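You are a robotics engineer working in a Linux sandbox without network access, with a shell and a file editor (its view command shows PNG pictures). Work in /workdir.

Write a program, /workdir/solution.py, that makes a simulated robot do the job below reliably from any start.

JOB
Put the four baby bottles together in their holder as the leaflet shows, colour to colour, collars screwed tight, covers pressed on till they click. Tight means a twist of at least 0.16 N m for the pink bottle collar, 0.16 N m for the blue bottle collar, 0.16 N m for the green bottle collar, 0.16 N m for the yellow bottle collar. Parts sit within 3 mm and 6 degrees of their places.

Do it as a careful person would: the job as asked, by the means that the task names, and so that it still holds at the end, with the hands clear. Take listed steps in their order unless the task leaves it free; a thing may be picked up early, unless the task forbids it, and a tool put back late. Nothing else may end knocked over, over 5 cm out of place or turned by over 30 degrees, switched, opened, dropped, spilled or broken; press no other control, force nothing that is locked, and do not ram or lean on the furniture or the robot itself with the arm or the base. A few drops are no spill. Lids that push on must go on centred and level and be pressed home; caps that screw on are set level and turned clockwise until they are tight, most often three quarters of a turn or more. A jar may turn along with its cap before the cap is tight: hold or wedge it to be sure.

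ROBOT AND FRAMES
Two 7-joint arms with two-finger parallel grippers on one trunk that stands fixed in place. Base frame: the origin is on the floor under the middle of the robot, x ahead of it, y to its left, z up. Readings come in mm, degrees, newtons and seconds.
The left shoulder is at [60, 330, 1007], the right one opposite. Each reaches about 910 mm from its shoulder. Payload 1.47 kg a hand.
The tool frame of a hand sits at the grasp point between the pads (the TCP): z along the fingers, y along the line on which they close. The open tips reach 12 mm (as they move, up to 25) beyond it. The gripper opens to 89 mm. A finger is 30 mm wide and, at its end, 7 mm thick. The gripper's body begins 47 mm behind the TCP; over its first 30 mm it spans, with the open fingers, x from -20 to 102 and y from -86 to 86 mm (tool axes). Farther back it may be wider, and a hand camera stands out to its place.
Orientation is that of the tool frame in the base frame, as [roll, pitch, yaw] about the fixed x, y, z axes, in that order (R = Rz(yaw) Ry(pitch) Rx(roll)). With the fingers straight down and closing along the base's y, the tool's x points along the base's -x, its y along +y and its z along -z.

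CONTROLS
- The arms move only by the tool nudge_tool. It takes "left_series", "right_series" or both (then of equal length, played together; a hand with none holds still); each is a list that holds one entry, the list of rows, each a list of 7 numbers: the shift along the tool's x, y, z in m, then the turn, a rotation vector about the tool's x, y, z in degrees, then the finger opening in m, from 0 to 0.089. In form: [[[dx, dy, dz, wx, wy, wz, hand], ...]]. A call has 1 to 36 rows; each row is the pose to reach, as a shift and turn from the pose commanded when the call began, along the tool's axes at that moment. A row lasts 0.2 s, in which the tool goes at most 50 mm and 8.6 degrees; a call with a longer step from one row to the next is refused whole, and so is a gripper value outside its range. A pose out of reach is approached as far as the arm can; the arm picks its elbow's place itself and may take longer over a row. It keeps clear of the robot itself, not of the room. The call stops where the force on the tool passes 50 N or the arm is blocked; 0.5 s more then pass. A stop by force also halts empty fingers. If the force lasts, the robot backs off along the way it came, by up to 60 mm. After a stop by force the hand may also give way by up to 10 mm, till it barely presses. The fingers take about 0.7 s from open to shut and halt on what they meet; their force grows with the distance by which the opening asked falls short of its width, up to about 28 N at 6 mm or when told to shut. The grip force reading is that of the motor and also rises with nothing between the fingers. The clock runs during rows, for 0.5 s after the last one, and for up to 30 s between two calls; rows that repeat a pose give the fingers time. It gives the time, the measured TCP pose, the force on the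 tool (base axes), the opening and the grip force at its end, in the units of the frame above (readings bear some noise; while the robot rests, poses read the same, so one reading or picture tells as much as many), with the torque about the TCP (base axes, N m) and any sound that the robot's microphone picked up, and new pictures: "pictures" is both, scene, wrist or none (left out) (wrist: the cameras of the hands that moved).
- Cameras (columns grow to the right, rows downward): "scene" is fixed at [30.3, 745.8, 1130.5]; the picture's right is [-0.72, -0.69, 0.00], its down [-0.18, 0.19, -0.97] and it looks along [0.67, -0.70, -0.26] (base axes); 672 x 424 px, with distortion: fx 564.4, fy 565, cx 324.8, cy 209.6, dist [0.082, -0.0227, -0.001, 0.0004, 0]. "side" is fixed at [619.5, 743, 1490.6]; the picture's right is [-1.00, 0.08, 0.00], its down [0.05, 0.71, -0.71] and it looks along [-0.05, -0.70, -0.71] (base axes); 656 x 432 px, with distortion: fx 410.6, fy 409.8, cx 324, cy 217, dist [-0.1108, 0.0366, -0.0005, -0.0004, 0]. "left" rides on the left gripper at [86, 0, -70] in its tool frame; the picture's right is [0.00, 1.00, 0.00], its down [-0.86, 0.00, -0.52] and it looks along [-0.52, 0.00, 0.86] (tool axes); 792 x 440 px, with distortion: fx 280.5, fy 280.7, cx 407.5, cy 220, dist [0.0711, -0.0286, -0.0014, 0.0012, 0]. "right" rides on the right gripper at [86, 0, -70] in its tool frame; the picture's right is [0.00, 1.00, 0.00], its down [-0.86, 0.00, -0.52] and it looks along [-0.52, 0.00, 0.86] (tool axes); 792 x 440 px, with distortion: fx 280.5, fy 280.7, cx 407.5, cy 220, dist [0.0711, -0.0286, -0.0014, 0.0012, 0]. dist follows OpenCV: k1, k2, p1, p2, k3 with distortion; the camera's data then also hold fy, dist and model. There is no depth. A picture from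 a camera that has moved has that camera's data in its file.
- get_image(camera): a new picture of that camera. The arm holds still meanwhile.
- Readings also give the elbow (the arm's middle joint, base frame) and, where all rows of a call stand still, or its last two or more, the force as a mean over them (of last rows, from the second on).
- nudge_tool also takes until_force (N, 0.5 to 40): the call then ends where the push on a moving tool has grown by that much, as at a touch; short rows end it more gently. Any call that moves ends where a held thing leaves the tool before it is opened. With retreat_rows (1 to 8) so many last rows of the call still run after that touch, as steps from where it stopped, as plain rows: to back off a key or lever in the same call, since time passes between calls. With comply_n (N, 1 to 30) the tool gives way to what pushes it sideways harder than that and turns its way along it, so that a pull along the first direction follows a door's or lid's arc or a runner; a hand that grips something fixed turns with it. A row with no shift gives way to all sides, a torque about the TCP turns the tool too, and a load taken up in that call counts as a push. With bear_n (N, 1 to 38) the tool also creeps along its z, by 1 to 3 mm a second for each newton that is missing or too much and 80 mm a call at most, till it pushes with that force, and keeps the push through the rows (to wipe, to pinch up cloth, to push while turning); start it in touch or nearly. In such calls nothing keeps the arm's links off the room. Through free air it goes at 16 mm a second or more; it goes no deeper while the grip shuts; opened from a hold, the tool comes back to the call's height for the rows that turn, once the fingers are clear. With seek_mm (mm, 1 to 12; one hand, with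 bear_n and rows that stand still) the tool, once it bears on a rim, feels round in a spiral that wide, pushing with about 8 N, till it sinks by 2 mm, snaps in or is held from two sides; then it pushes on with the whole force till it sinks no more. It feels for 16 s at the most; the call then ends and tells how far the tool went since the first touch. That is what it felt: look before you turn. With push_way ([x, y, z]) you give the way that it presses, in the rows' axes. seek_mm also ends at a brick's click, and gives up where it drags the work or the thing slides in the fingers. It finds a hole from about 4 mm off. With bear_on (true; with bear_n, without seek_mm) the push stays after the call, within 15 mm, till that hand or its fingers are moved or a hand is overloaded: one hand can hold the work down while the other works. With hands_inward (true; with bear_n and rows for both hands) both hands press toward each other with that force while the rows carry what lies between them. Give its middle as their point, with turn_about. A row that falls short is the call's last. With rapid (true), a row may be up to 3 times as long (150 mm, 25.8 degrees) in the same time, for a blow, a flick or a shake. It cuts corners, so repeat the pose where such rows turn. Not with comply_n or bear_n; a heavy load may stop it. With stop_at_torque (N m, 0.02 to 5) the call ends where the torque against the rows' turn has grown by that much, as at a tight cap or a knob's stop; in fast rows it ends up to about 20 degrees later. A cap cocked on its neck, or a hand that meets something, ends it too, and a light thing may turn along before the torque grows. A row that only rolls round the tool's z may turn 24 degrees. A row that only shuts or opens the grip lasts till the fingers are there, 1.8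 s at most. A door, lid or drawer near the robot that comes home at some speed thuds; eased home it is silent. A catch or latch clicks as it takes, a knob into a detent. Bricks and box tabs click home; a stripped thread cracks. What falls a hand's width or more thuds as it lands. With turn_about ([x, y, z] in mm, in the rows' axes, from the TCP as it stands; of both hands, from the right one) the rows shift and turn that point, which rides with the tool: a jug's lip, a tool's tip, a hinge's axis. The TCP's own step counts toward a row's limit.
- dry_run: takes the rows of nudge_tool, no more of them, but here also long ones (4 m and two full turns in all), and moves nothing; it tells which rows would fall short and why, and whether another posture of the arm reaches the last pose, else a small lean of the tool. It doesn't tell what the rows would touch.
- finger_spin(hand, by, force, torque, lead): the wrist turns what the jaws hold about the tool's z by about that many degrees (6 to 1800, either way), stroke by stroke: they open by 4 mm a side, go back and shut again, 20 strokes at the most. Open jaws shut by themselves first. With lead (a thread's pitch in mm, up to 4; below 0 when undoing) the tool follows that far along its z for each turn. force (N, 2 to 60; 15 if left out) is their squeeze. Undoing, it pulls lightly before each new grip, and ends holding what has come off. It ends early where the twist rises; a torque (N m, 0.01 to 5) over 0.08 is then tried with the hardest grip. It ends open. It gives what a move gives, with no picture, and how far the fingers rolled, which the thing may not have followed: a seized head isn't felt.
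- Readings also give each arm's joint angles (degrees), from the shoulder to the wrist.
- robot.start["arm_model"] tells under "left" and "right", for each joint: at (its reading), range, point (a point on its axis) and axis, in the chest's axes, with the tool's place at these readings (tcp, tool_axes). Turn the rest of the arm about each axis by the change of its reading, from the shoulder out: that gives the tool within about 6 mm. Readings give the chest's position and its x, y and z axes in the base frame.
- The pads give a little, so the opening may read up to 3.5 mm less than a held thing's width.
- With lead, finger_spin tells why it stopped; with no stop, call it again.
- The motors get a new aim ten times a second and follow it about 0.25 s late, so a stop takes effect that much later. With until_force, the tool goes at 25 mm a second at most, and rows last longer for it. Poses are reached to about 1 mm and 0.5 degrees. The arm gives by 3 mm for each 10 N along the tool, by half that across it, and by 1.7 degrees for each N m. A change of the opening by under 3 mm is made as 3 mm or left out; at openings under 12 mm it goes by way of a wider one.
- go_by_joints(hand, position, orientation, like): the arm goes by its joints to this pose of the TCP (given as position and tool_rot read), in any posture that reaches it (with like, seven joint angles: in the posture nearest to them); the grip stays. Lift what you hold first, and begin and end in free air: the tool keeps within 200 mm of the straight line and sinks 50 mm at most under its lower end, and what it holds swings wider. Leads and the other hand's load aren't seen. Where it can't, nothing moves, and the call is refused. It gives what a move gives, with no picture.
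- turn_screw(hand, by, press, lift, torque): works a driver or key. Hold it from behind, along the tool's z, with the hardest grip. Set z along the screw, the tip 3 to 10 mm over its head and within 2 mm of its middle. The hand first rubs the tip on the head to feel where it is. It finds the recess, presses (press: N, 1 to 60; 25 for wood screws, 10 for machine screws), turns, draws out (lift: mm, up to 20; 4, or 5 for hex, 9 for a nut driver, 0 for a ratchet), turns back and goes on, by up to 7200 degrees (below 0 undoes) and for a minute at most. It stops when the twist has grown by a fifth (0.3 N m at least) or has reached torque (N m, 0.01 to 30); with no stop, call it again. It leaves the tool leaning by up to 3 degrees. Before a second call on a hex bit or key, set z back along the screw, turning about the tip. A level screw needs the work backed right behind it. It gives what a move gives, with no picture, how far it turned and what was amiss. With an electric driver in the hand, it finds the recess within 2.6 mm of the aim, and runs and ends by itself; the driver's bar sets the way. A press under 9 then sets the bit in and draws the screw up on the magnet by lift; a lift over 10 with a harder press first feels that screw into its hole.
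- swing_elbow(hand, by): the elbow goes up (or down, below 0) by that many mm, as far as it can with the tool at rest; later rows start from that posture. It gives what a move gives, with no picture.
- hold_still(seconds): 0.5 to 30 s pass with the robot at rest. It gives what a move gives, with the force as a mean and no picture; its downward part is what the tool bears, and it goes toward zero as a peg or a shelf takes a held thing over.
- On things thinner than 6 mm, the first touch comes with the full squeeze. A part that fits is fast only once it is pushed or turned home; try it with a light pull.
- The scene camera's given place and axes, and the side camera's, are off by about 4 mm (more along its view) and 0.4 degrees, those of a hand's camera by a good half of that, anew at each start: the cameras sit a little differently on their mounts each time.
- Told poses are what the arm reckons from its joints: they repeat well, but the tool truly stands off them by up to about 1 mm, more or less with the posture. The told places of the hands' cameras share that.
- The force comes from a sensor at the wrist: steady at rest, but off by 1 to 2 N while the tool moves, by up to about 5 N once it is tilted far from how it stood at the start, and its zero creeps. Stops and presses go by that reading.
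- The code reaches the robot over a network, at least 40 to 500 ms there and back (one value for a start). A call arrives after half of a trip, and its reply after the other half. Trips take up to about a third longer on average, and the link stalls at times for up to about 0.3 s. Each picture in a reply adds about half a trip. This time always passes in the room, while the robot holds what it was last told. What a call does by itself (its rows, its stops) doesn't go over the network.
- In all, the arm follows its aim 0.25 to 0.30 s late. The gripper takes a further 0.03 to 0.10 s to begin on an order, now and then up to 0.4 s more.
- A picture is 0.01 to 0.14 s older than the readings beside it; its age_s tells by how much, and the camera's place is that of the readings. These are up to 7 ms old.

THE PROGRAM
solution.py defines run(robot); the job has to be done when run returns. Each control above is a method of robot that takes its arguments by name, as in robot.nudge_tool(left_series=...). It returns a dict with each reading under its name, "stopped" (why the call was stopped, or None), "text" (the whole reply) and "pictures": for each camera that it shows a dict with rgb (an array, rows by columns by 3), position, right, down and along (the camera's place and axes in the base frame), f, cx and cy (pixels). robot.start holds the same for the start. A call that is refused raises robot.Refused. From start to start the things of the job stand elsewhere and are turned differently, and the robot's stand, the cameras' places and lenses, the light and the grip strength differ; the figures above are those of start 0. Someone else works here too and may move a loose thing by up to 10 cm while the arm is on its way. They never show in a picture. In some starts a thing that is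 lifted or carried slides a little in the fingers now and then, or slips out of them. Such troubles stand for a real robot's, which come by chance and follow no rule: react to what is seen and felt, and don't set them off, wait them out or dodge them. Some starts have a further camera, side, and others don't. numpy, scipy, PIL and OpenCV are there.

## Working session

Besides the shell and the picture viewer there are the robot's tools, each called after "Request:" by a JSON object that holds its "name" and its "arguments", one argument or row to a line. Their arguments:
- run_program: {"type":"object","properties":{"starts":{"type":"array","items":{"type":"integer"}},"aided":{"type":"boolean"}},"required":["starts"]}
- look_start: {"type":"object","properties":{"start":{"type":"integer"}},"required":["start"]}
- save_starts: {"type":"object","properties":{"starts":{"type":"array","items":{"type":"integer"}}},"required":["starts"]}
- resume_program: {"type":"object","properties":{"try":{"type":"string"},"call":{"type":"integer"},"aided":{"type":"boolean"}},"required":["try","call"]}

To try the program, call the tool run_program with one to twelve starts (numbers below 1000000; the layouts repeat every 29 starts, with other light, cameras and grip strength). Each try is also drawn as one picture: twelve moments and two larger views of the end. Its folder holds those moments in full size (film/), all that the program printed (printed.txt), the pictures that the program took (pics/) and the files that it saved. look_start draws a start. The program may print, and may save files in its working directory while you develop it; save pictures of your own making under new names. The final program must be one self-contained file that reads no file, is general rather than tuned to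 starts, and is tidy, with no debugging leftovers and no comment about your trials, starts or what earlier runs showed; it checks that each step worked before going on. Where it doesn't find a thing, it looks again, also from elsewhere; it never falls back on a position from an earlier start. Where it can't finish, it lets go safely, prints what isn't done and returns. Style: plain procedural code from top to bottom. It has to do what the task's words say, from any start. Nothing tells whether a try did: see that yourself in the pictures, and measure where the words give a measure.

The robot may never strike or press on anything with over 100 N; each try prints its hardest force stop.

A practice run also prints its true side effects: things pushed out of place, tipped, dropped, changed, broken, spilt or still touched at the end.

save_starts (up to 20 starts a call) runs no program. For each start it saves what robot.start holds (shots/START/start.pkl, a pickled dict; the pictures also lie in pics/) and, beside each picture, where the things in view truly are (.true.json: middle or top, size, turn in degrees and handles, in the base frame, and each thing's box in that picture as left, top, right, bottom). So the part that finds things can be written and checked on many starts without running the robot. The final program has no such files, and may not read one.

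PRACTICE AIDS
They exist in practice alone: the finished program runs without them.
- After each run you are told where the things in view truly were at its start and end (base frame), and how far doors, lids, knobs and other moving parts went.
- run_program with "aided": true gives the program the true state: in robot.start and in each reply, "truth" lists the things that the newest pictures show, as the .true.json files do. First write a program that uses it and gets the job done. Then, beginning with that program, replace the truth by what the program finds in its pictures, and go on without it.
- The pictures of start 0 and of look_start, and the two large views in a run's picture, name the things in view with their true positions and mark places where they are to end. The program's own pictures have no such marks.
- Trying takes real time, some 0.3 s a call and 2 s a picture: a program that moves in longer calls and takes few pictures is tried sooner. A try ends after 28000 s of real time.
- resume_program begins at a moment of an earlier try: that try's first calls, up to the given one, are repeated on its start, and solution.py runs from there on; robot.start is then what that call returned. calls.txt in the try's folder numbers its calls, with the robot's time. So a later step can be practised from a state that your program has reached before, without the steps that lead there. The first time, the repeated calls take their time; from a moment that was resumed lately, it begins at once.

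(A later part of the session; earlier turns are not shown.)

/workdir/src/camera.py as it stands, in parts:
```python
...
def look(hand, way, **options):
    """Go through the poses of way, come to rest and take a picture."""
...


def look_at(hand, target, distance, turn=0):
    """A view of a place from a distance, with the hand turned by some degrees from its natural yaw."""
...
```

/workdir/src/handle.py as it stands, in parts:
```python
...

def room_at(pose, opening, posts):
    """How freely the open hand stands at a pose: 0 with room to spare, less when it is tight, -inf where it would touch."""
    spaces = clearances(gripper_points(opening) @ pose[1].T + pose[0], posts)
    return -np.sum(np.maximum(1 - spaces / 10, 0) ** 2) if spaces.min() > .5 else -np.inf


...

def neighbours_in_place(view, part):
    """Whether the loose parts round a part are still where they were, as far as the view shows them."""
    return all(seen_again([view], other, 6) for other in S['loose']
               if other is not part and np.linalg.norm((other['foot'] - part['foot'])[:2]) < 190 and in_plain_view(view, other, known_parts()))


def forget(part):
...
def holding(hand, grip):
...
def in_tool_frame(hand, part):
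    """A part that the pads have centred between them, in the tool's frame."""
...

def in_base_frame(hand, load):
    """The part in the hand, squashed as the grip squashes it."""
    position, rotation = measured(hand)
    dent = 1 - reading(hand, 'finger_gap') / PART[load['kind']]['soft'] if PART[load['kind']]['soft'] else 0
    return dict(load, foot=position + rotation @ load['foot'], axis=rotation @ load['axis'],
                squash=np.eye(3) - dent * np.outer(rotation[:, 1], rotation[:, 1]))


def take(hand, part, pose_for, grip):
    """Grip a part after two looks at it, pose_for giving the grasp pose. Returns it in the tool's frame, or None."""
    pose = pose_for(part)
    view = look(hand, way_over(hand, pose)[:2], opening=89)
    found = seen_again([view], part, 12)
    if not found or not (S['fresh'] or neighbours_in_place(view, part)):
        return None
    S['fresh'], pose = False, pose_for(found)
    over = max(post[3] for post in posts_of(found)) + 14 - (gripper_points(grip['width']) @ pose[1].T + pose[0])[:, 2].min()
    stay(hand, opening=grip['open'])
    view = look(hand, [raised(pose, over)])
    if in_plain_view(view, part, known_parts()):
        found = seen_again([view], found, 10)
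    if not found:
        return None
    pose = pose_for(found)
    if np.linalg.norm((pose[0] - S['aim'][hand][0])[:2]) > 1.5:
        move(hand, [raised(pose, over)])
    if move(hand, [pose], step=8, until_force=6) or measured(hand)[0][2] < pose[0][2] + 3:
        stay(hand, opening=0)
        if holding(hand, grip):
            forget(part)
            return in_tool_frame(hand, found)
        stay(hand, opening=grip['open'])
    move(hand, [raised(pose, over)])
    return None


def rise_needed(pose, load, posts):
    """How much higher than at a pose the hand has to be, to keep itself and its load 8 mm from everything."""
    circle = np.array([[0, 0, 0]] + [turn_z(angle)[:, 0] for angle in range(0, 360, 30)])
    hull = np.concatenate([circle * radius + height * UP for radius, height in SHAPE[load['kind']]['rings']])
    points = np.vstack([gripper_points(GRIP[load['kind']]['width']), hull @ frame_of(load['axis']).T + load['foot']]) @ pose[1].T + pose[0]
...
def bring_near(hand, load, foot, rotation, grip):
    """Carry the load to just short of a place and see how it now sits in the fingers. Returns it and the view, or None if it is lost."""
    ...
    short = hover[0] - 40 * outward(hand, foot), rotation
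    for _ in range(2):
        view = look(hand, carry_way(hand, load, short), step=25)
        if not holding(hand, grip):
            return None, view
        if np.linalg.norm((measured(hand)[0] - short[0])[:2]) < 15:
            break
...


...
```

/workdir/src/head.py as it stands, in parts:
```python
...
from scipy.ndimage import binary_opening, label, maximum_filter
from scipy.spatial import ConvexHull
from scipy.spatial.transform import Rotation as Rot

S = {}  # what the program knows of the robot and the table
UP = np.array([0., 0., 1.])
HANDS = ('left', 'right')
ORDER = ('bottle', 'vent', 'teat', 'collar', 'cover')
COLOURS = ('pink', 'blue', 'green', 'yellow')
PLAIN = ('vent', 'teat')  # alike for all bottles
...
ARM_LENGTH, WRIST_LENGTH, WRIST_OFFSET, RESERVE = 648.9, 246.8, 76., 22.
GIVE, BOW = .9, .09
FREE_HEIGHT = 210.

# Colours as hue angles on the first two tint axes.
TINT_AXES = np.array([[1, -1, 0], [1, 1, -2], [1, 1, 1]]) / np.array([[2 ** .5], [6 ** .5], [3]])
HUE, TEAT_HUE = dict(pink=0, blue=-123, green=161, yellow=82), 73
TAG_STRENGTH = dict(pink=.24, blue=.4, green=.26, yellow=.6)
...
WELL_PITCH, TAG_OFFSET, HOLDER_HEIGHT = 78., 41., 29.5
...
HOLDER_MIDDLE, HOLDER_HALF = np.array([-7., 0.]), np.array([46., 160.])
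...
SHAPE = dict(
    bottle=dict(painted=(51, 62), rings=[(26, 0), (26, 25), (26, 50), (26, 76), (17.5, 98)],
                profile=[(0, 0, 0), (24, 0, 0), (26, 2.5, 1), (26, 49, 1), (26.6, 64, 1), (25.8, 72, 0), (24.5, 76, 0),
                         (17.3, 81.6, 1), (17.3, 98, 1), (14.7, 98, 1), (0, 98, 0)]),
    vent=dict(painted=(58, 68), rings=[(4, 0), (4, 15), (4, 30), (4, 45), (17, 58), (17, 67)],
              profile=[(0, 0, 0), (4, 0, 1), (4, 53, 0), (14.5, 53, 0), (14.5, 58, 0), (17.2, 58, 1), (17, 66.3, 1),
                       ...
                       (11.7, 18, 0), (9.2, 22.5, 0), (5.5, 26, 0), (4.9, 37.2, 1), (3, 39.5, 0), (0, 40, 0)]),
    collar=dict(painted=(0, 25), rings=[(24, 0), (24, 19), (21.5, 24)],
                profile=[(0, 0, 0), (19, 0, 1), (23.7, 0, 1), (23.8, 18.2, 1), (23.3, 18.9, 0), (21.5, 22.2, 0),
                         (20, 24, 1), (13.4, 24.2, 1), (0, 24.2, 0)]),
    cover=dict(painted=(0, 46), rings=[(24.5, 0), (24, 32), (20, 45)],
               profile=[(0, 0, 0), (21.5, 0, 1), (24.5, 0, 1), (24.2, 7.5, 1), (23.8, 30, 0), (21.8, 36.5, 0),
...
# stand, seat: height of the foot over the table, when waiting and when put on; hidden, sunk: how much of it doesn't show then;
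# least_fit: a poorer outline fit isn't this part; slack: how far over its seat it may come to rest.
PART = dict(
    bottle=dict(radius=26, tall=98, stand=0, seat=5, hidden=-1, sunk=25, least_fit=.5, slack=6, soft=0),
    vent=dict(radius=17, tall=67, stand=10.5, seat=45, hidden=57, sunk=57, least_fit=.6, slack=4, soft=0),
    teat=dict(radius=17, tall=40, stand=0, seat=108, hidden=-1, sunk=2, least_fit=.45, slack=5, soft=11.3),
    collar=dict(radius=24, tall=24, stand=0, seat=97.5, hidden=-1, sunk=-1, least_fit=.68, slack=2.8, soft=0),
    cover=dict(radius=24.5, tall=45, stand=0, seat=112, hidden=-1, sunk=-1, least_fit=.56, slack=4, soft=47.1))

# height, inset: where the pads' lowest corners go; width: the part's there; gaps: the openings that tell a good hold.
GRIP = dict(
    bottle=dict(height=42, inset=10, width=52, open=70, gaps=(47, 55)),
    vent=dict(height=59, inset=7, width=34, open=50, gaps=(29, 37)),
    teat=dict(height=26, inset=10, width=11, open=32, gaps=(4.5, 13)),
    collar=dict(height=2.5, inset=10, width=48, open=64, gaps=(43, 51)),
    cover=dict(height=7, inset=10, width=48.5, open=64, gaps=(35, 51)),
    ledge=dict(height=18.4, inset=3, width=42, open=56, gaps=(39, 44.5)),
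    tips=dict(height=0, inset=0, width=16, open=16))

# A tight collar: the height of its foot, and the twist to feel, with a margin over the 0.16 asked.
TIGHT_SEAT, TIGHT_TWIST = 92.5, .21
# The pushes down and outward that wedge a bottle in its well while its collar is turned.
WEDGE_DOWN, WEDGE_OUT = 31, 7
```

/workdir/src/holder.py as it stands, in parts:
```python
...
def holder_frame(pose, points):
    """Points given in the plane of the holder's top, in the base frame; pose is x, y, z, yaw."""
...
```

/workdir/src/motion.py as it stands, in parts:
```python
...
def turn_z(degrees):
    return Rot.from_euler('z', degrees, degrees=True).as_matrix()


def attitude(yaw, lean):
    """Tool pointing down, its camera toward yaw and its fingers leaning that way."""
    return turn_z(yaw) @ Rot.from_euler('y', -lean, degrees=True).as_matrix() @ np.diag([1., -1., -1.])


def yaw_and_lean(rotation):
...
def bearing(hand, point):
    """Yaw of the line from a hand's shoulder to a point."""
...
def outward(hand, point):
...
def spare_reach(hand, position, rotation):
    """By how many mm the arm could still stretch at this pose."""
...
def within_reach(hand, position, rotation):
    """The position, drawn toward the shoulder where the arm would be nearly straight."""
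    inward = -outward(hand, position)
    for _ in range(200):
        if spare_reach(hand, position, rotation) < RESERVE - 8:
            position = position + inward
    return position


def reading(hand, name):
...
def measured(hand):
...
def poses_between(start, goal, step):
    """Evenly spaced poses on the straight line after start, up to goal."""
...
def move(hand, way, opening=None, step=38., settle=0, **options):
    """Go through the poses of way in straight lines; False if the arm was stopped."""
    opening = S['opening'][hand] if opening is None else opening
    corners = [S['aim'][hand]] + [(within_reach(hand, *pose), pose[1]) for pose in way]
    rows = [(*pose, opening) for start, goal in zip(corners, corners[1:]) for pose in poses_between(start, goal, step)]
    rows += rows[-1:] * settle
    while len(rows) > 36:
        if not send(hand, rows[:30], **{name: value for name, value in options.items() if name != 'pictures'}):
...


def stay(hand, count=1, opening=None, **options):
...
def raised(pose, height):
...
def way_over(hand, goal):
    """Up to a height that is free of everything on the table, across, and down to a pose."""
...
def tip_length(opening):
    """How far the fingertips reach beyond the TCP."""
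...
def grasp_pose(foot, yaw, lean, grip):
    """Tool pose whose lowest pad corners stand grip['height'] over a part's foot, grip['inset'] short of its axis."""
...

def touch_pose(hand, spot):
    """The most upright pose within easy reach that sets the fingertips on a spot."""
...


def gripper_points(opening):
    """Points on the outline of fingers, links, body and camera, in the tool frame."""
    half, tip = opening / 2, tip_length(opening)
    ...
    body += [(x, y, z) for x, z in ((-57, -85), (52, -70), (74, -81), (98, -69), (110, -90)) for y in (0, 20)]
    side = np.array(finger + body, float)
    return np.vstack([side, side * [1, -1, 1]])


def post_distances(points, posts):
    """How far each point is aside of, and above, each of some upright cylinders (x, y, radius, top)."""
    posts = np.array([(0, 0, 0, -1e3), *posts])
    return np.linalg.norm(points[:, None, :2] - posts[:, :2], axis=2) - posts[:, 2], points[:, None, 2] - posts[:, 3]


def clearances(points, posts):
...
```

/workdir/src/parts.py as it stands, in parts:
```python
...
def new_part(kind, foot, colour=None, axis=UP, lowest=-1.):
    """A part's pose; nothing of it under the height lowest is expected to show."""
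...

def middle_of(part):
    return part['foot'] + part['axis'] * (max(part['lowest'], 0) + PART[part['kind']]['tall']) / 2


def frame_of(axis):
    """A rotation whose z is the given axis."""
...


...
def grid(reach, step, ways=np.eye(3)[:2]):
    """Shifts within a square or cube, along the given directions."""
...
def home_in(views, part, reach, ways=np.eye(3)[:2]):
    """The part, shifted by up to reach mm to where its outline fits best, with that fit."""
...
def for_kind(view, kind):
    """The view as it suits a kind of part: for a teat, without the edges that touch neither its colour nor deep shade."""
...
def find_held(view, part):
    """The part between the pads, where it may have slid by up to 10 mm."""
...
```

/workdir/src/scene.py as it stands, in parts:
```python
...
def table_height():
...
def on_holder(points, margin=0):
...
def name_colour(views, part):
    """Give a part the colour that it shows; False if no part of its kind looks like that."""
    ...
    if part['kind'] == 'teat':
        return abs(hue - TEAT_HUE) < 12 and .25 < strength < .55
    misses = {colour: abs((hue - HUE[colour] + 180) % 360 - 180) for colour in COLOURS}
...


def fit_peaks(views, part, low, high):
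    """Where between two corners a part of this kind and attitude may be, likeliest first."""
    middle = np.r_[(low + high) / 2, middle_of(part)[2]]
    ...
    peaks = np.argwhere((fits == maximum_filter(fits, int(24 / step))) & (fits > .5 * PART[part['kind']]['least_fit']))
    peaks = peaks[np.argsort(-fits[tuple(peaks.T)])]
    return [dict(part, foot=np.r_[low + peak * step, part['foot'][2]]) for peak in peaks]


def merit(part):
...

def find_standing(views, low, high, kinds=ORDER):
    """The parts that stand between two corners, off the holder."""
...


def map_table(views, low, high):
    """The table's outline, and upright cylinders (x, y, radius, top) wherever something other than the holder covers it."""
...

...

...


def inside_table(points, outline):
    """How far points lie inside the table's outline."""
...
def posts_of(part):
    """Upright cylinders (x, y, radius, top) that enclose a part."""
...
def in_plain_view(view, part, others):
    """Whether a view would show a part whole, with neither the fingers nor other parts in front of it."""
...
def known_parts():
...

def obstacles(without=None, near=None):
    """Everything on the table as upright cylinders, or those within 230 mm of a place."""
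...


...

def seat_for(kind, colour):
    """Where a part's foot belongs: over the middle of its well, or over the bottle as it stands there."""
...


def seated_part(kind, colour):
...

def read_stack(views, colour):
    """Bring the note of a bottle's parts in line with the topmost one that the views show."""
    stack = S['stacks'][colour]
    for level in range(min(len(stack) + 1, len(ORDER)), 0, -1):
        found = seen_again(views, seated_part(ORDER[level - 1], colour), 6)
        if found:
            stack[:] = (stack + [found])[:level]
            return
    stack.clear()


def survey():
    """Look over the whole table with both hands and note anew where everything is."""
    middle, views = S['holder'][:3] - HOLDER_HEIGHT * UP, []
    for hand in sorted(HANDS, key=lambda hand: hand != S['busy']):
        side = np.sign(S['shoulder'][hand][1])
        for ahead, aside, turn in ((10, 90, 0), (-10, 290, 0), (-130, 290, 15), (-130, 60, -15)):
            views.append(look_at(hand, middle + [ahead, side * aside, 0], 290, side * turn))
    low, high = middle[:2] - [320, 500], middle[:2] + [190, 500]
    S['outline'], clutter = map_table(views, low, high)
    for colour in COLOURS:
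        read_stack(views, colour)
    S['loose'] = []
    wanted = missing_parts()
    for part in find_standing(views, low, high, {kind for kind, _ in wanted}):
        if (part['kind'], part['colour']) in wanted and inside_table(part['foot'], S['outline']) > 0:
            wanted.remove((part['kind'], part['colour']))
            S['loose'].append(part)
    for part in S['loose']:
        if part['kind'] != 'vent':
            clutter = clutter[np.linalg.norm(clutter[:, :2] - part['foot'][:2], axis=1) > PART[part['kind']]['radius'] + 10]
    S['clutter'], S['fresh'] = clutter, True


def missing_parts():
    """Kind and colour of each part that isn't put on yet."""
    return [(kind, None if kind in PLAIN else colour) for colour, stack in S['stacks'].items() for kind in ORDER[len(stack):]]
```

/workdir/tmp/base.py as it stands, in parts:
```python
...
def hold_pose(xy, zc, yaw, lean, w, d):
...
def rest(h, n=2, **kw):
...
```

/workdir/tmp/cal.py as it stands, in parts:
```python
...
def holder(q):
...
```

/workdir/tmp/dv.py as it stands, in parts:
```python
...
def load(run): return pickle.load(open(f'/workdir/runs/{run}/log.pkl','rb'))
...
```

```bash
cd /workdir && cp -r src tmp/src_ctx5 && python - <<'EOF'
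import re
def sub(f, a, b, n=1):
    p=f'/workdir/src/{f}.py'; s=open(p).read()
    assert s.count(a)>=1, (f, a)
    assert n!=1 or s.count(a)==1, (f, a, s.count(a))
    open(p,'w').write(s.replace(a,b))

# ---- head
sub('head', "collar=dict(painted=(0, 25)", "collar=dict(painted=(-1, 25)")
sub('head', "cover=dict(painted=(0, 46)", "cover=dict(painted=(-1, 46)")
sub('head', '''# least_fit: a poorer outline fit isn't this part; slack: how far over its seat it may come to rest.
PART = dict(
    bottle=dict(radius=26, tall=98, stand=0, seat=5, hidden=-1, sunk=25, least_fit=.5, slack=6, soft=0),
    vent=dict(radius=17, tall=67, stand=10.5, seat=45, hidden=57, sunk=57, least_fit=.6, slack=4, soft=0),
    teat=dict(radius=17, tall=40, stand=0, seat=108, hidden=-1, sunk=2, least_fit=.45, slack=5, soft=11.3),
    collar=dict(radius=24, tall=24, stand=0, seat=97.5, hidden=-1, sunk=-1, least_fit=.68, slack=2.8, soft=0),
    cover=dict(radius=24.5, tall=45, stand=0, seat=112, hidden=-1, sunk=-1, least_fit=.56, slack=4, soft=47.1))

# height, inset: where the pads' lowest corners go; width: the part's there; gaps: the openings that tell a good hold.
''', '''# least_fit: a poorer outline fit isn't this part; slack: how far over its seat it may come to rest;
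# fallen: the angles from upright at which it can lie on the table.
PART = dict(
    bottle=dict(radius=26, tall=98, stand=0, seat=5, hidden=-1, sunk=25, least_fit=.5, slack=6, fallen=[91]),
    vent=dict(radius=17, tall=67, stand=10.5, seat=45, hidden=57, sunk=57, least_fit=.6, slack=4, fallen=[77]),
    teat=dict(radius=17, tall=40, stand=0, seat=108, hidden=-1, sunk=2, least_fit=.45, slack=5, fallen=[111]),
    collar=dict(radius=24, tall=24, stand=0, seat=97.5, hidden=-1, sunk=-1, least_fit=.68, slack=2.8, fallen=[90, 180]),
    cover=dict(radius=24.5, tall=45, stand=0, seat=112, hidden=-1, sunk=-1, least_fit=.56, slack=4, fallen=[93, 180]))

# height, inset: where the pads' lowest corners go; width: the part's there; gaps: the openings that tell a good hold;
# soft: the opening below which the part is squashed.
''')
sub('head', "open=32, gaps=(4.5, 13)),", "open=32, gaps=(4.5, 13), soft=11.3),")
sub('head', "open=64, gaps=(35, 51)),", "open=64, gaps=(35, 51), soft=47.1),")
sub('head', '''    tips=dict(height=0, inset=0, width=16, open=16))
''', '''    tips=dict(height=0, inset=0, width=16, open=16))

# Grips for fallen parts: the point at that height on the axis lies depth mm inside the fingertips.
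WAIST = dict(
    bottle=dict(GRIP['bottle'], height=58, depth=8, open=76),
    vent=dict(GRIP['vent'], height=63, depth=5, open=54),
    teat=dict(height=17, depth=8, width=25, open=50, gaps=(8, 36)),
    collar=dict(GRIP['collar'], height=17.5, depth=8, open=68),
    cover=dict(GRIP['cover'], height=20, depth=8, open=70))
''')
sub('head', "FREE_HEIGHT = 210.\n", "FREE_HEIGHT = 210.\n\n# A move worth less than this is cramped enough to look for another way.\nPOOR = -7\n")

# ---- motion
sub('motion', '''    return Rot.from_euler('z', degrees, degrees=True).as_matrix()
''', '''    cos, sin = np.cos(np.radians(degrees)), np.sin(np.radians(degrees))
    return np.array([[cos, -sin, 0], [sin, cos, 0], [0, 0, 1]])
''')
sub('motion', '''    return turn_z(yaw) @ Rot.from_euler('y', -lean, degrees=True).as_matrix() @ np.diag([1., -1., -1.])
''', '''    cos, sin = np.cos(np.radians(lean)), np.sin(np.radians(lean))
    return turn_z(yaw) @ [[cos, 0, sin], [0, -1, 0], [sin, 0, -cos]]
''')
sub('motion', '''    """The position, drawn toward the shoulder where the arm would be nearly straight."""
    inward = -outward(hand, position)
    for _ in range(200):
        if spare_reach(hand, position, rotation) < RESERVE - 8:
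            position = position + inward
    return position
''', '''    """The pose, drawn toward the shoulder where the arm would be nearly straight."""
    inward = -outward(hand, position)
    for _ in range(300):
        if spare_reach(hand, position, rotation) > RESERVE - 8:
            break
        position = position + inward
    return position, rotation
''')
sub('motion', '''    corners = [S['aim'][hand]] + [(within_reach(hand, *pose), pose[1]) for pose in way]
    rows = [(*pose, opening) for start, goal in zip(corners, corners[1:]) for pose in poses_between(start, goal, step)]
    rows += rows[-1:] * settle
''', '''    for _ in range(2):
        corners = [S['aim'][hand]] + [within_reach(hand, *pose) for pose in way]
        way = [pose for start, goal in zip(corners, corners[1:]) for pose in poses_between(start, goal, step)]
    rows = [(*pose, opening) for pose in way + way[-1:] * settle]
''')
sub('motion', '''def touch_pose(hand, spot):''', '''def hold_pose(part, yaw, lean, grip):
    """Tool pose that holds a part with a grip; one by the waist keeps the pads' corners off the table."""
    if 'depth' not in grip:
        return grasp_pose(part['foot'], yaw, lean, grip)
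    rotation, waist = attitude(yaw, lean), part['foot'] + grip['height'] * part['axis']
    waist[2] = max(waist[2], table_height() + 2 + np.abs(rotation[2]) @ [15, 0, grip['depth']])
    return waist - rotation[:, 2] * (tip_length(grip['width']) - grip['depth']), rotation


def touch_pose(hand, spot):''')
sub('motion', '''links, body and camera, in the tool frame."""''', '''links, body, camera and wrist, in the tool frame."""''')
sub('motion', '''    side = np.array(finger + body, float)
''', '''    wrist = [(x, y, z) for x, y in ((-50, 0), (-35, 35), (0, 50), (35, 35), (50, 0)) for z in (-130, -190, -250)]
    side = np.array(finger + body + wrist, float)
''')
sub('motion', "    posts = np.array([(0, 0, 0, -1e3), *posts])\n    return np.linalg.norm(points[:, None, :2] - posts[:, :2], axis=2) - posts[:, 2], points[:, None, 2] - posts[:, 3]",
  "    posts = np.vstack([(0, 0, 0, -1e3), np.reshape(posts, (-1, 4))])\n    return cdist(points[:, :2], posts[:, :2]) - posts[:, 2], points[:, 2:] - posts[:, 3]")
sub('head', "from scipy.spatial import ConvexHull\n", "from scipy.spatial import ConvexHull\nfrom scipy.spatial.distance import cdist\n")

# ---- parts
sub('parts', '''def middle_of(part):''', '''def resting(kind, place, pitch, heading):
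    """A part with its waist over a place on the table, its axis at pitch from upright toward heading."""
    across, up = np.sin(np.radians(pitch)), np.cos(np.radians(pitch))
    axis = turn_z(heading) @ [across, 0, up]
    lowest = min(height * up - radius * across for radius, height, _ in SHAPE[kind]['profile'])
    return new_part(kind, np.r_[place[:2] - WAIST[kind]['height'] * axis[:2], table_height() - lowest], axis=axis)


def upright(part):
    return part['axis'][2] > .9


def middle_of(part):''')
sub('parts', '''def frame_of(axis):''', '''def swung(part, degrees):
    """The part, turned about the upright line through its middle."""
    middle = middle_of(part)
    return dict(part, foot=middle + turn_z(degrees) @ (part['foot'] - middle), axis=turn_z(degrees) @ part['axis'])


def frame_of(axis):''')

# ---- scene
sub('scene', "and .25 < strength < .55", "and (.25 if upright(part) else .18) < strength < .55")
sub('scene', '''"""Where between two corners a part of this kind and attitude may be, likeliest first."""''', '''"""Where between two corners a part of this kind and attitude may be."""''')
sub('scene', '''    peaks = peaks[np.argsort(-fits[tuple(peaks.T)])]
    return [dict(part, foot=np.r_[low + peak * step, part['foot'][2]]) for peak in peaks]
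''', '''    return [dict(part, foot=np.r_[low + peak * step, part['foot'][2]], fit=fits[tuple(peak)]) for peak in peaks]
''')
s=open('/workdir/src/scene.py').read()
a=s.index('def find_standing'); b=s.index('def map_table')
s=s[:a]+'''def find_standing(views, low, high, kind):
    """The parts of a kind that seem to stand between two corners, off the holder."""
    model = new_part(kind, [0, 0, table_height() + PART[kind]['stand']], lowest=PART[kind]['hidden'])
    peaks = [part for part in fit_peaks(views, model, low, high) if not on_holder(part['foot'], 8)]
    found = [home_in(views, part, 4) for part in sorted(peaks, key=merit)[-12:]]
    return [part for part in found if merit(part) > 1 and name_colour(views, part)]


def find_fallen(views, low, high, kind, posts):
    """The parts of a kind that seem to lie on their sides or tops between two corners, beside what the posts enclose."""
    views, found = [for_kind(view, kind) for view in views], []
    for pitch in PART[kind]['fallen']:
        headings, turns = (range(0, 360, 24), range(-12, 13, 4)) if pitch < 180 else ([0], [0])
        peaks = [part for heading in headings for part in fit_peaks(views, resting(kind, low, pitch, heading), low, high)]
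        peaks = [part for part in peaks if post_distances(middle_of(part)[None], posts)[0].min() > 2]
        found += [max((home_in(views, swung(part, turn), 4) for turn in turns), key=merit) for part in sorted(peaks, key=merit)[-16:]]
    return [part for part in found if merit(part) > 1 and name_colour(views, part)]


def sort_out(parts):
    """Of parts in the order of their likelihood: the first at each place, as far as such a part is missing."""
    places, kept = [], []
    for part in parts:
        if all(np.linalg.norm(middle_of(part)[:2] - place) > 30 for place in places):
            places.append(middle_of(part)[:2])
            if (part['kind'], part['colour']) in missing_parts(kept) and inside_table(places[-1], S['outline']) > 0:
                kept.append(part)
    return kept


'''+s[b:]
a=s.index('def obstacles'); b=s.index('def seat_for')
s=s[:a]+'''def holder_posts():
    places = [(x, y, 20) for x in (-35, -7, 22) for y in np.linspace(-143, 143, 19)]
    places += [(*HOLDER_MIDDLE + (HOLDER_HALF - 4) * corner, 6) for corner in product((1, -1), repeat=2)]
    return [(*holder_frame(S['holder'], (x, y))[:2], radius, S['holder'][2]) for x, y, radius in places]


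def obstacles(without=None, near=None):
    """Everything on the table as upright cylinders, or those within 330 mm of a place."""
    posts = np.vstack([holder_posts(), *(posts_of(part) for part in known_parts() if part is not without), S['clutter']])
    return posts if near is None else posts[np.linalg.norm(posts[:, :2] - near[:2], axis=1) < 330]


def seen_again(views, part, reach, least=1):
    """The part where the views show it, within reach mm of where it was; None if it isn't there. One view can't tell its height."""
    found = home_in([for_kind(view, part['kind']) for view in views], part, reach, np.eye(3)[:min(len(views) + 1, 3)])
    if merit(found) > least and (part['kind'] != 'teat' or name_colour(views, found)):
        return found
    return None


'''+s[b:]
a=s.index('def read_stack')
s=s[:a]+'''def read_stack(views, colour):
    """Bring the note of a bottle's parts in line with the topmost one that the views show; what is fastened stays."""
    stack = S['stacks'][colour]
    fastened = max((level for level, part in enumerate(stack, 1) if part.get('fast')), default=0)
    for level in range(min(len(stack) + 1, len(ORDER)), fastened, -1):
        found = seen_again(views, seated_part(ORDER[level - 1], colour), 6, .8 if level == len(stack) else 1)
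        if found:
            stack[:] = (stack + [found])[:level]
            return
    if fastened or len(stack) == 1:
        del stack[fastened:]


def missing_parts(found=()):
    """Kind and colour of each part that is neither put on nor among those found."""
    missing = [(kind, None if kind in PLAIN else colour) for colour, stack in S['stacks'].items() for kind in ORDER[len(stack):]]
    for part in found:
        missing.remove((part['kind'], part['colour']))
    return missing


def find_loose(views, low, high):
    """The parts that wait on the table. Where one doesn't stand as last noted, it is also looked for lying down."""
    found = [part for kind in {kind for kind, _ in missing_parts()} for part in find_standing(views, low, high, kind)]
    noted = [part for part in S['loose'] if upright(part)] if 'fixtures' in S else found
    settled = [part for part in sort_out(sorted(found, key=merit, reverse=True))
               if any(old['kind'] == part['kind'] and np.linalg.norm(old['foot'] - part['foot']) < 6 for old in noted)]
    posts = np.vstack([holder_posts(), *map(posts_of, settled), S.get('fixtures', S['clutter'])])
    found += [part for kind in {kind for kind, _ in missing_parts(settled)} for part in find_fallen(views, low, high, kind, posts)]
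    return sort_out(settled + sorted(found, key=merit, reverse=True))


def survey():
    """Look over the whole table with both hands and note anew where everything is."""
    middle, views = S['holder'][:3] - HOLDER_HEIGHT * UP, []
    for hand in sorted(HANDS, key=lambda hand: hand != S['busy']):
        side = np.sign(S['shoulder'][hand][1])
        for ahead, aside, turn in ((10, 90, 0), (-10, 290, 0), (-130, 290, 15), (-130, 60, -15)):
            views.append(look_at(hand, middle + [ahead, side * aside, 0], 290, side * turn))
    low, high = middle[:2] - [320, 500], middle[:2] + [190, 500]
    S['outline'], S['clutter'] = map_table(views, low, high)
    for colour in COLOURS:
        read_stack(views, colour)
    S['loose'], S['fresh'] = find_loose(views, low, high), True
    on_table = [post for part in S['loose'] if part['kind'] != 'vent' or not upright(part) for post in posts_of(part)]
    S['clutter'] = S['clutter'][post_distances(S['clutter'], on_table)[0].min(1) > 10]
    S.setdefault('fixtures', S['clutter'])
'''
open('/workdir/src/scene.py','w').write(s)
EOF
cat > src/plan.py <<'EOF'

# ---------------------------------------------------------------- choosing moves

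def hold_worth(hand, part, yaw, lean, grip, posts):
    """How good a hold is: less where it is cramped, twisted or was tried in vain; -inf if it touches or can't be lifted over everything."""
    position, rotation = hold_pose(part, yaw, lean, grip)
    lift = max(S['tallest'] + 10 - part['foot'][2], 0)
    if min(spare_reach(hand, position + height * UP, rotation) for height in (0, lift)) < RESERVE:
        return -np.inf
    spaces = clearances(gripper_points(grip['open']) @ rotation.T + position, posts)
    vain = sum(np.linalg.norm(position - there) < 25 and np.trace(rotation.T @ turned) > 2.88 for there, turned in S['vain'])
    cost = np.sum(np.maximum(1 - spaces / 10, 0) ** 2) + abs(yaw - bearing(hand, part['foot'])) / 40 + 3 * vain
    return -cost if spaces.min() > .5 else -np.inf


def best_yaw(hand, part, lean, posts):
    """The worth and the yaw of the best hold on a standing part."""
    options = [(-np.inf, 0)]
    for turn in sorted(range(-90, 91, 15), key=abs):
        yaw = bearing(hand, part['foot']) + turn
        if max(options)[0] < -abs(turn) / 40:
            options.append((hold_worth(hand, part, yaw, lean, GRIP[part['kind']], posts), yaw))
    return max(options)


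def best_of(plans):
    return max((plan for plan in plans if plan and plan['worth'] > -np.inf), key=lambda plan: plan['worth'], default=None)


def plan_move(part, goal, without):
    """The best hand, yaws and lean to take a standing part and leave it with its foot at goal; None if there is no way."""
    ends = [(dict(part, foot=foot), obstacles(without, foot)) for foot in (part['foot'], goal)]
    plans = []
    for hand, lean in product(HANDS, range(14, 43, 2)):
        (first, take_yaw), (last, leave_yaw) = (best_yaw(hand, end, lean, posts) for end, posts in ends)
        worth = first + last - lean / 10 - .3 * (hand != S['busy']) - np.linalg.norm(goal - part['foot']) / 400
        plans.append(dict(worth=worth, hand=hand, part=part, grip=GRIP[part['kind']], take=(take_yaw, lean), leave=(leave_yaw, lean), goal=goal))
    return best_of(plans)


def free_spots(part, count):
    """Places on the table with room for a part, the roomiest and most central first."""
    radius = PART[part['kind']]['radius']
    spots = S['holder'][:3] - [140, 0, HOLDER_HEIGHT] + grid(400, 10)
    spots = spots[(inside_table(spots, S['outline']) > radius + 20) & (spots[:, 0] < S['holder'][0] + 40)]
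    room = post_distances(spots, obstacles(part))[0].min(1)
    chosen = []
    for i in np.argsort(np.abs(spots[:, 1]) / 12 - np.minimum(room, radius + 50)):
        if len(chosen) < count and room[i] > radius + 8 and all(np.linalg.norm(spots[i] - spot) > 45 for spot in chosen):
            chosen.append(spots[i])
    return chosen


def plan_relay(part, goal):
    """A move to a free place from where a standing part gets to its goal."""
    plans = []
    for spot in free_spots(part, 10):
        first, second = plan_move(part, spot, part), plan_move(dict(part, foot=spot), goal, part)
        if first and second:
            plans.append(dict(first, worth=first['worth'] + second['worth']))
    return best_of(plans)


def waist_holds(part, without):
    """The best hold by the waist (worth, yaw, lean) for each hand and each slant that the part can have in it."""
    posts, holds = obstacles(without, part['foot']), {}
    pitch = np.degrees(np.arccos(part['axis'][2]))
    for hand, turn in product(HANDS, range(-96, 97, 16)):
        yaw = bearing(hand, part['foot']) + turn
        along, across, _ = part['axis'] @ turn_z(yaw)
        tilt = 180 if pitch > 150 else np.sign(along) * min(pitch, 90)
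        for slant in range(-180, 180, 10) if abs(across) < .33 else ():
            lean = (slant - tilt + 180) % 360 - 180
            if -40.5 < lean < 60.5:
                worth = hold_worth(hand, part, yaw, lean, WAIST[part['kind']], posts) - 3 * abs(across) - abs(lean - 20) / 40
                holds[hand, slant] = max(holds.get((hand, slant), (-np.inf, 0, 0)), (worth, yaw, lean))
    return {key: hold for key, hold in holds.items() if hold[0] > -np.inf}


def plan_righting(part, goal):
    """The first of the fewest moves that set a fallen part upright: on the table, or a vent at its goal.

    A move keeps the part's slant in the hand, so the search goes back from the upright part over the ways that it can lie."""
    kind, own, spots = part['kind'], waist_holds(part, part), free_spots(part, 16)
    stages = [[new_part(kind, foot) for foot in ([goal] if kind == 'vent' else spots)]]
    stages += [[resting(kind, spot, pitch, heading) for spot in spots for heading in range(0, 360, 30 if pitch < 180 else 360)]
               for pitch in PART[kind]['fallen']]
    ends = None
    for places in stages if own else ():
        later, ends = ends, {}
        for place in places:
            holds = waist_holds(place, part)
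            onward = 0 if later is None else max((holds[key][0] + later[key][0] for key in holds.keys() & later), default=-np.inf)
            for key, (worth, yaw, lean) in holds.items():
                if worth + onward > ends.get(key, [-np.inf])[0]:
                    ends[key] = worth + onward, (yaw, lean), place['foot']
        plan = best_of(dict(worth=own[key][0] + ends[key][0], hand=key[0], part=part, grip=WAIST[kind],
                            take=own[key][1:], leave=ends[key][1], goal=ends[key][2]) for key in own.keys() & ends)
        if plan:
            return plan
    return None


def plan_step(kind, colour):
    """The move that brings the next part onto a bottle or nearer to it; a vent may come from a bottle that the other arm can serve anew."""
    S['tallest'], goal = obstacles()[:, 3].max(), seat_for(kind, colour)
    parts = [part for part in S['loose'] if part['kind'] == kind and part['colour'] in (None, colour)]
    plan = best_of(plan_move(part, goal, part) for part in parts if upright(part))
    if kind != 'vent' and (plan is None or plan['worth'] < POOR):
        plan = best_of([plan] + [plan_relay(part, goal) for part in parts if upright(part)])
    plan = plan or best_of(plan_righting(part, goal) for part in parts if not upright(part))
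    if kind == 'vent' and parts and plan is None:
        plan = best_of(plan_move(stack[-1], goal, stack[-1]) for stack in S['stacks'].values() if len(stack) == 2)
    return plan
EOF
python - <<'EOF'
s=open('/workdir/src/handle.py').read()
a=s.index('def room_at'); b=s.index('def neighbours_in_place')
s=s[:a]+s[b:]
a=s.index('def in_base_frame')
s=s[:a]+'''def in_base_frame(hand, load):
    """The part in the hand, squashed as the grip squashes it."""
    position, rotation = measured(hand)
    dent = 1 - reading(hand, 'finger_gap') / load['grip']['soft'] if 'soft' in load['grip'] else 0
    return dict(load, foot=position + rotation @ load['foot'], axis=rotation @ load['axis'],
                squash=np.eye(3) - dent * np.outer(rotation[:, 1], rotation[:, 1]))


def take(hand, part, yaw, lean, grip):
    """Grip a part after two looks at it. Returns it in the tool's frame, or None."""
    view = look(hand, way_over(hand, hold_pose(part, yaw, np.clip(lean, 14, 42), grip))[:2], opening=89)
    found = seen_again([view], part, 12)
    if not found or not (S['fresh'] or neighbours_in_place(view, part)):
        return None
    S['fresh'], pose = False, hold_pose(found, yaw, lean, grip)
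    over = max(post[3] for post in posts_of(found)) + 14 - (gripper_points(grip['width']) @ pose[1].T + pose[0])[:, 2].min()
    stay(hand, opening=grip['open'])
    view = look(hand, way_over(hand, raised(pose, over))[1:])
    if in_plain_view(view, part, known_parts()):
        found = seen_again([view], found, 10)
    if found:
        pose = hold_pose(found, yaw, lean, grip)
        if np.linalg.norm((pose[0] - S['aim'][hand][0])[:2]) > 1.5:
            move(hand, [raised(pose, over)])
        if move(hand, [pose], step=8, until_force=6) or measured(hand)[0][2] < pose[0][2] + 3:
            stay(hand, opening=0)
            if holding(hand, grip):
                forget(part)
                return dict(in_tool_frame(hand, found), grip=grip)
            stay(hand, opening=grip['open'])
        move(hand, [raised(pose, over)])
    S['vain'].append(pose)
    return None


def hand_and_load(load):
    """Points on the outline of the hand and of what it holds, in the tool's frame."""
    circle = np.array([[0, 0, 0]] + [turn_z(angle)[:, 0] for angle in range(0, 360, 30)])
    hull = np.concatenate([circle * radius + height * UP for radius, height in SHAPE[load['kind']]['rings']])
    return np.vstack([gripper_points(load['grip']['width']), hull @ frame_of(load['axis']).T + load['foot']])


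def rise_needed(pose, load, posts):
    """How much higher than at a pose the hand has to be, to keep itself and its load 8 mm from everything."""
    points = hand_and_load(load) @ pose[1].T + pose[0]
    aside, above = post_distances(points, posts)
    return max(0, 8 - min(above[aside < 8].min(initial=8), points[:, 2].min() - table_height()))


def carry_way(hand, load, goal):
    """Poses from the hand to over a goal pose, on a straight line that is arched over what stands in the way."""
    poses, posts = [S['aim'][hand]] + [within_reach(hand, *pose) for pose in poses_between(S['aim'][hand], goal, 14)], obstacles()
    heights = maximum_filter(np.array([pose[0][2] + rise_needed(pose, load, posts) for pose in poses]), 3)
    heights = np.minimum(np.maximum.accumulate(heights), np.maximum.accumulate(heights[::-1])[::-1])
    for i in range(len(heights) - 2, -1, -1):
        heights[i] = max(heights[i], heights[i + 1] - 14)
    return [raised(pose, height - pose[0][2]) for pose, height in zip(poses, heights)]


def pose_with(load, foot, rotation):
    """The tool pose that puts the load's foot at a place."""
    return foot - rotation @ load['foot'], rotation


def hover_over(load, foot, rotation):
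    pose = pose_with(load, foot, rotation)
    return raised(pose, rise_needed(pose, load, obstacles()))


def bring_near(hand, load, foot, rotation):
    """Carry the load to just short of a place and see how it now sits in the fingers. Returns it, None if it is lost, and the view."""
    hover = hover_over(load, foot, rotation)
    short = hover[0] - 40 * outward(hand, foot), rotation
    for _ in range(2):
        view = look(hand, carry_way(hand, load, short), step=25)
        if not holding(hand, load['grip']):
            return None, view
        if np.linalg.norm((measured(hand)[0] - short[0])[:2]) < 15:
            break
        move(hand, way_over(hand, short)[:2], step=25)
    found = find_held(view, in_base_frame(hand, load))
    return (in_tool_frame(hand, found) if merit(found) > .8 else load), view


def lower(hand, load, foot, rotation):
    """Let the load down over a place till it touches. Returns by how much it then stands too high; inf if it didn't get there."""
    pose = pose_with(load, foot, rotation)
    move(hand, carry_way(hand, load, hover_over(load, foot, rotation)), step=25)
    if np.linalg.norm((measured(hand)[0] - pose[0])[:2]) > 5:
        return np.inf
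    move(hand, [raised(pose, -8)], step=4, until_force=3)
    return measured(hand)[0][2] - pose[0][2]


def seat_load(hand, load, foot, rotation, seek):
    """Let the load into its seat, feeling seek mm round for it if it stops on a rim; False if it doesn't get there."""
    high = lower(hand, load, foot, rotation)
    slack = PART[load['kind']]['slack']
    if .7 * slack < high < np.inf and load['kind'] != 'teat' and holding(hand, load['grip']):
        stay(hand, 3, bear_n=7, seek_mm=seek)
        high = measured(hand)[0][2] - pose_with(load, foot, rotation)[0][2]
    return -6 < high < slack and holding(hand, load['grip'])


def let_go(hand, grip, part):
    """Open the fingers, rise, and look for the part that they held; None if it isn't about there."""
    stay(hand, opening=grip['open'])
    view = look(hand, [raised(S['aim'][hand], PART[part['kind']]['tall'] - grip['height'] + 44)])
    return seen_again([view], part, 12)


def set_down(hand, load, foot, rotation):
    """Leave the load on the table with its foot over a place."""
    foot = np.r_[foot[:2], table_height() - ((hand_and_load(load) - load['foot']) @ rotation[2]).min()]
    for _ in range(3):
        if not holding(hand, load['grip']) or lower(hand, load, foot, rotation) < 5:
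            break
    stay(hand, opening=load['grip']['open'])
    move(hand, [raised(S['aim'][hand], 70)])


def put_aside(hand, load):
    """Leave the load on a free place of the table, with the hand leaning as it does."""
    yaw, lean = yaw_and_lean(S['aim'][hand][1])
    options = [(-99, yaw, in_base_frame(hand, load)['foot'])]
    options += [(*best_yaw(hand, new_part(load['kind'], spot), lean, obstacles(near=spot)), spot) for spot in free_spots(load, 16)]
    _, yaw, spot = max(options, key=lambda option: option[0])
    set_down(hand, load, spot, attitude(yaw, lean))
'''
open('/workdir/src/handle.py','w').write(s)
EOF
cat src/handle.py | head -30
```

```text
# ---------------------------------------------------------------- taking and leaving parts

def neighbours_in_place(view, part):
    """Whether the loose parts round a part are still where they were, as far as the view shows them."""
    return all(seen_again([view], other, 6) for other in S['loose']
               if other is not part and np.linalg.norm((other['foot'] - part['foot'])[:2]) < 190 and in_plain_view(view, other, known_parts()))


def forget(part):
    for parts in (S['loose'], *S['stacks'].values()):
        parts[:] = [other for other in parts if other is not part]


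def holding(hand, grip):
    return grip['gaps'][0] < reading(hand, 'finger_gap') < grip['gaps'][1]


def in_tool_frame(hand, part):
    """A part that the pads have centred between them, in the tool's frame."""
    position, rotation = measured(hand)
    axis = part['axis'] @ rotation * [1, 0, 1]
    return dict(part, foot=(part['foot'] - position) @ rotation * [1, 0, 1], axis=axis / np.linalg.norm(axis))


def in_base_frame(hand, load):
    """The part in the hand, squashed as the grip squashes it."""
    position, rotation = measured(hand)
    dent = 1 - reading(hand, 'finger_gap') / load['grip']['soft'] if 'soft' in load['grip'] else 0
    return dict(load, foot=position + rotation @ load['foot'], axis=rotation @ load['axis'],
```

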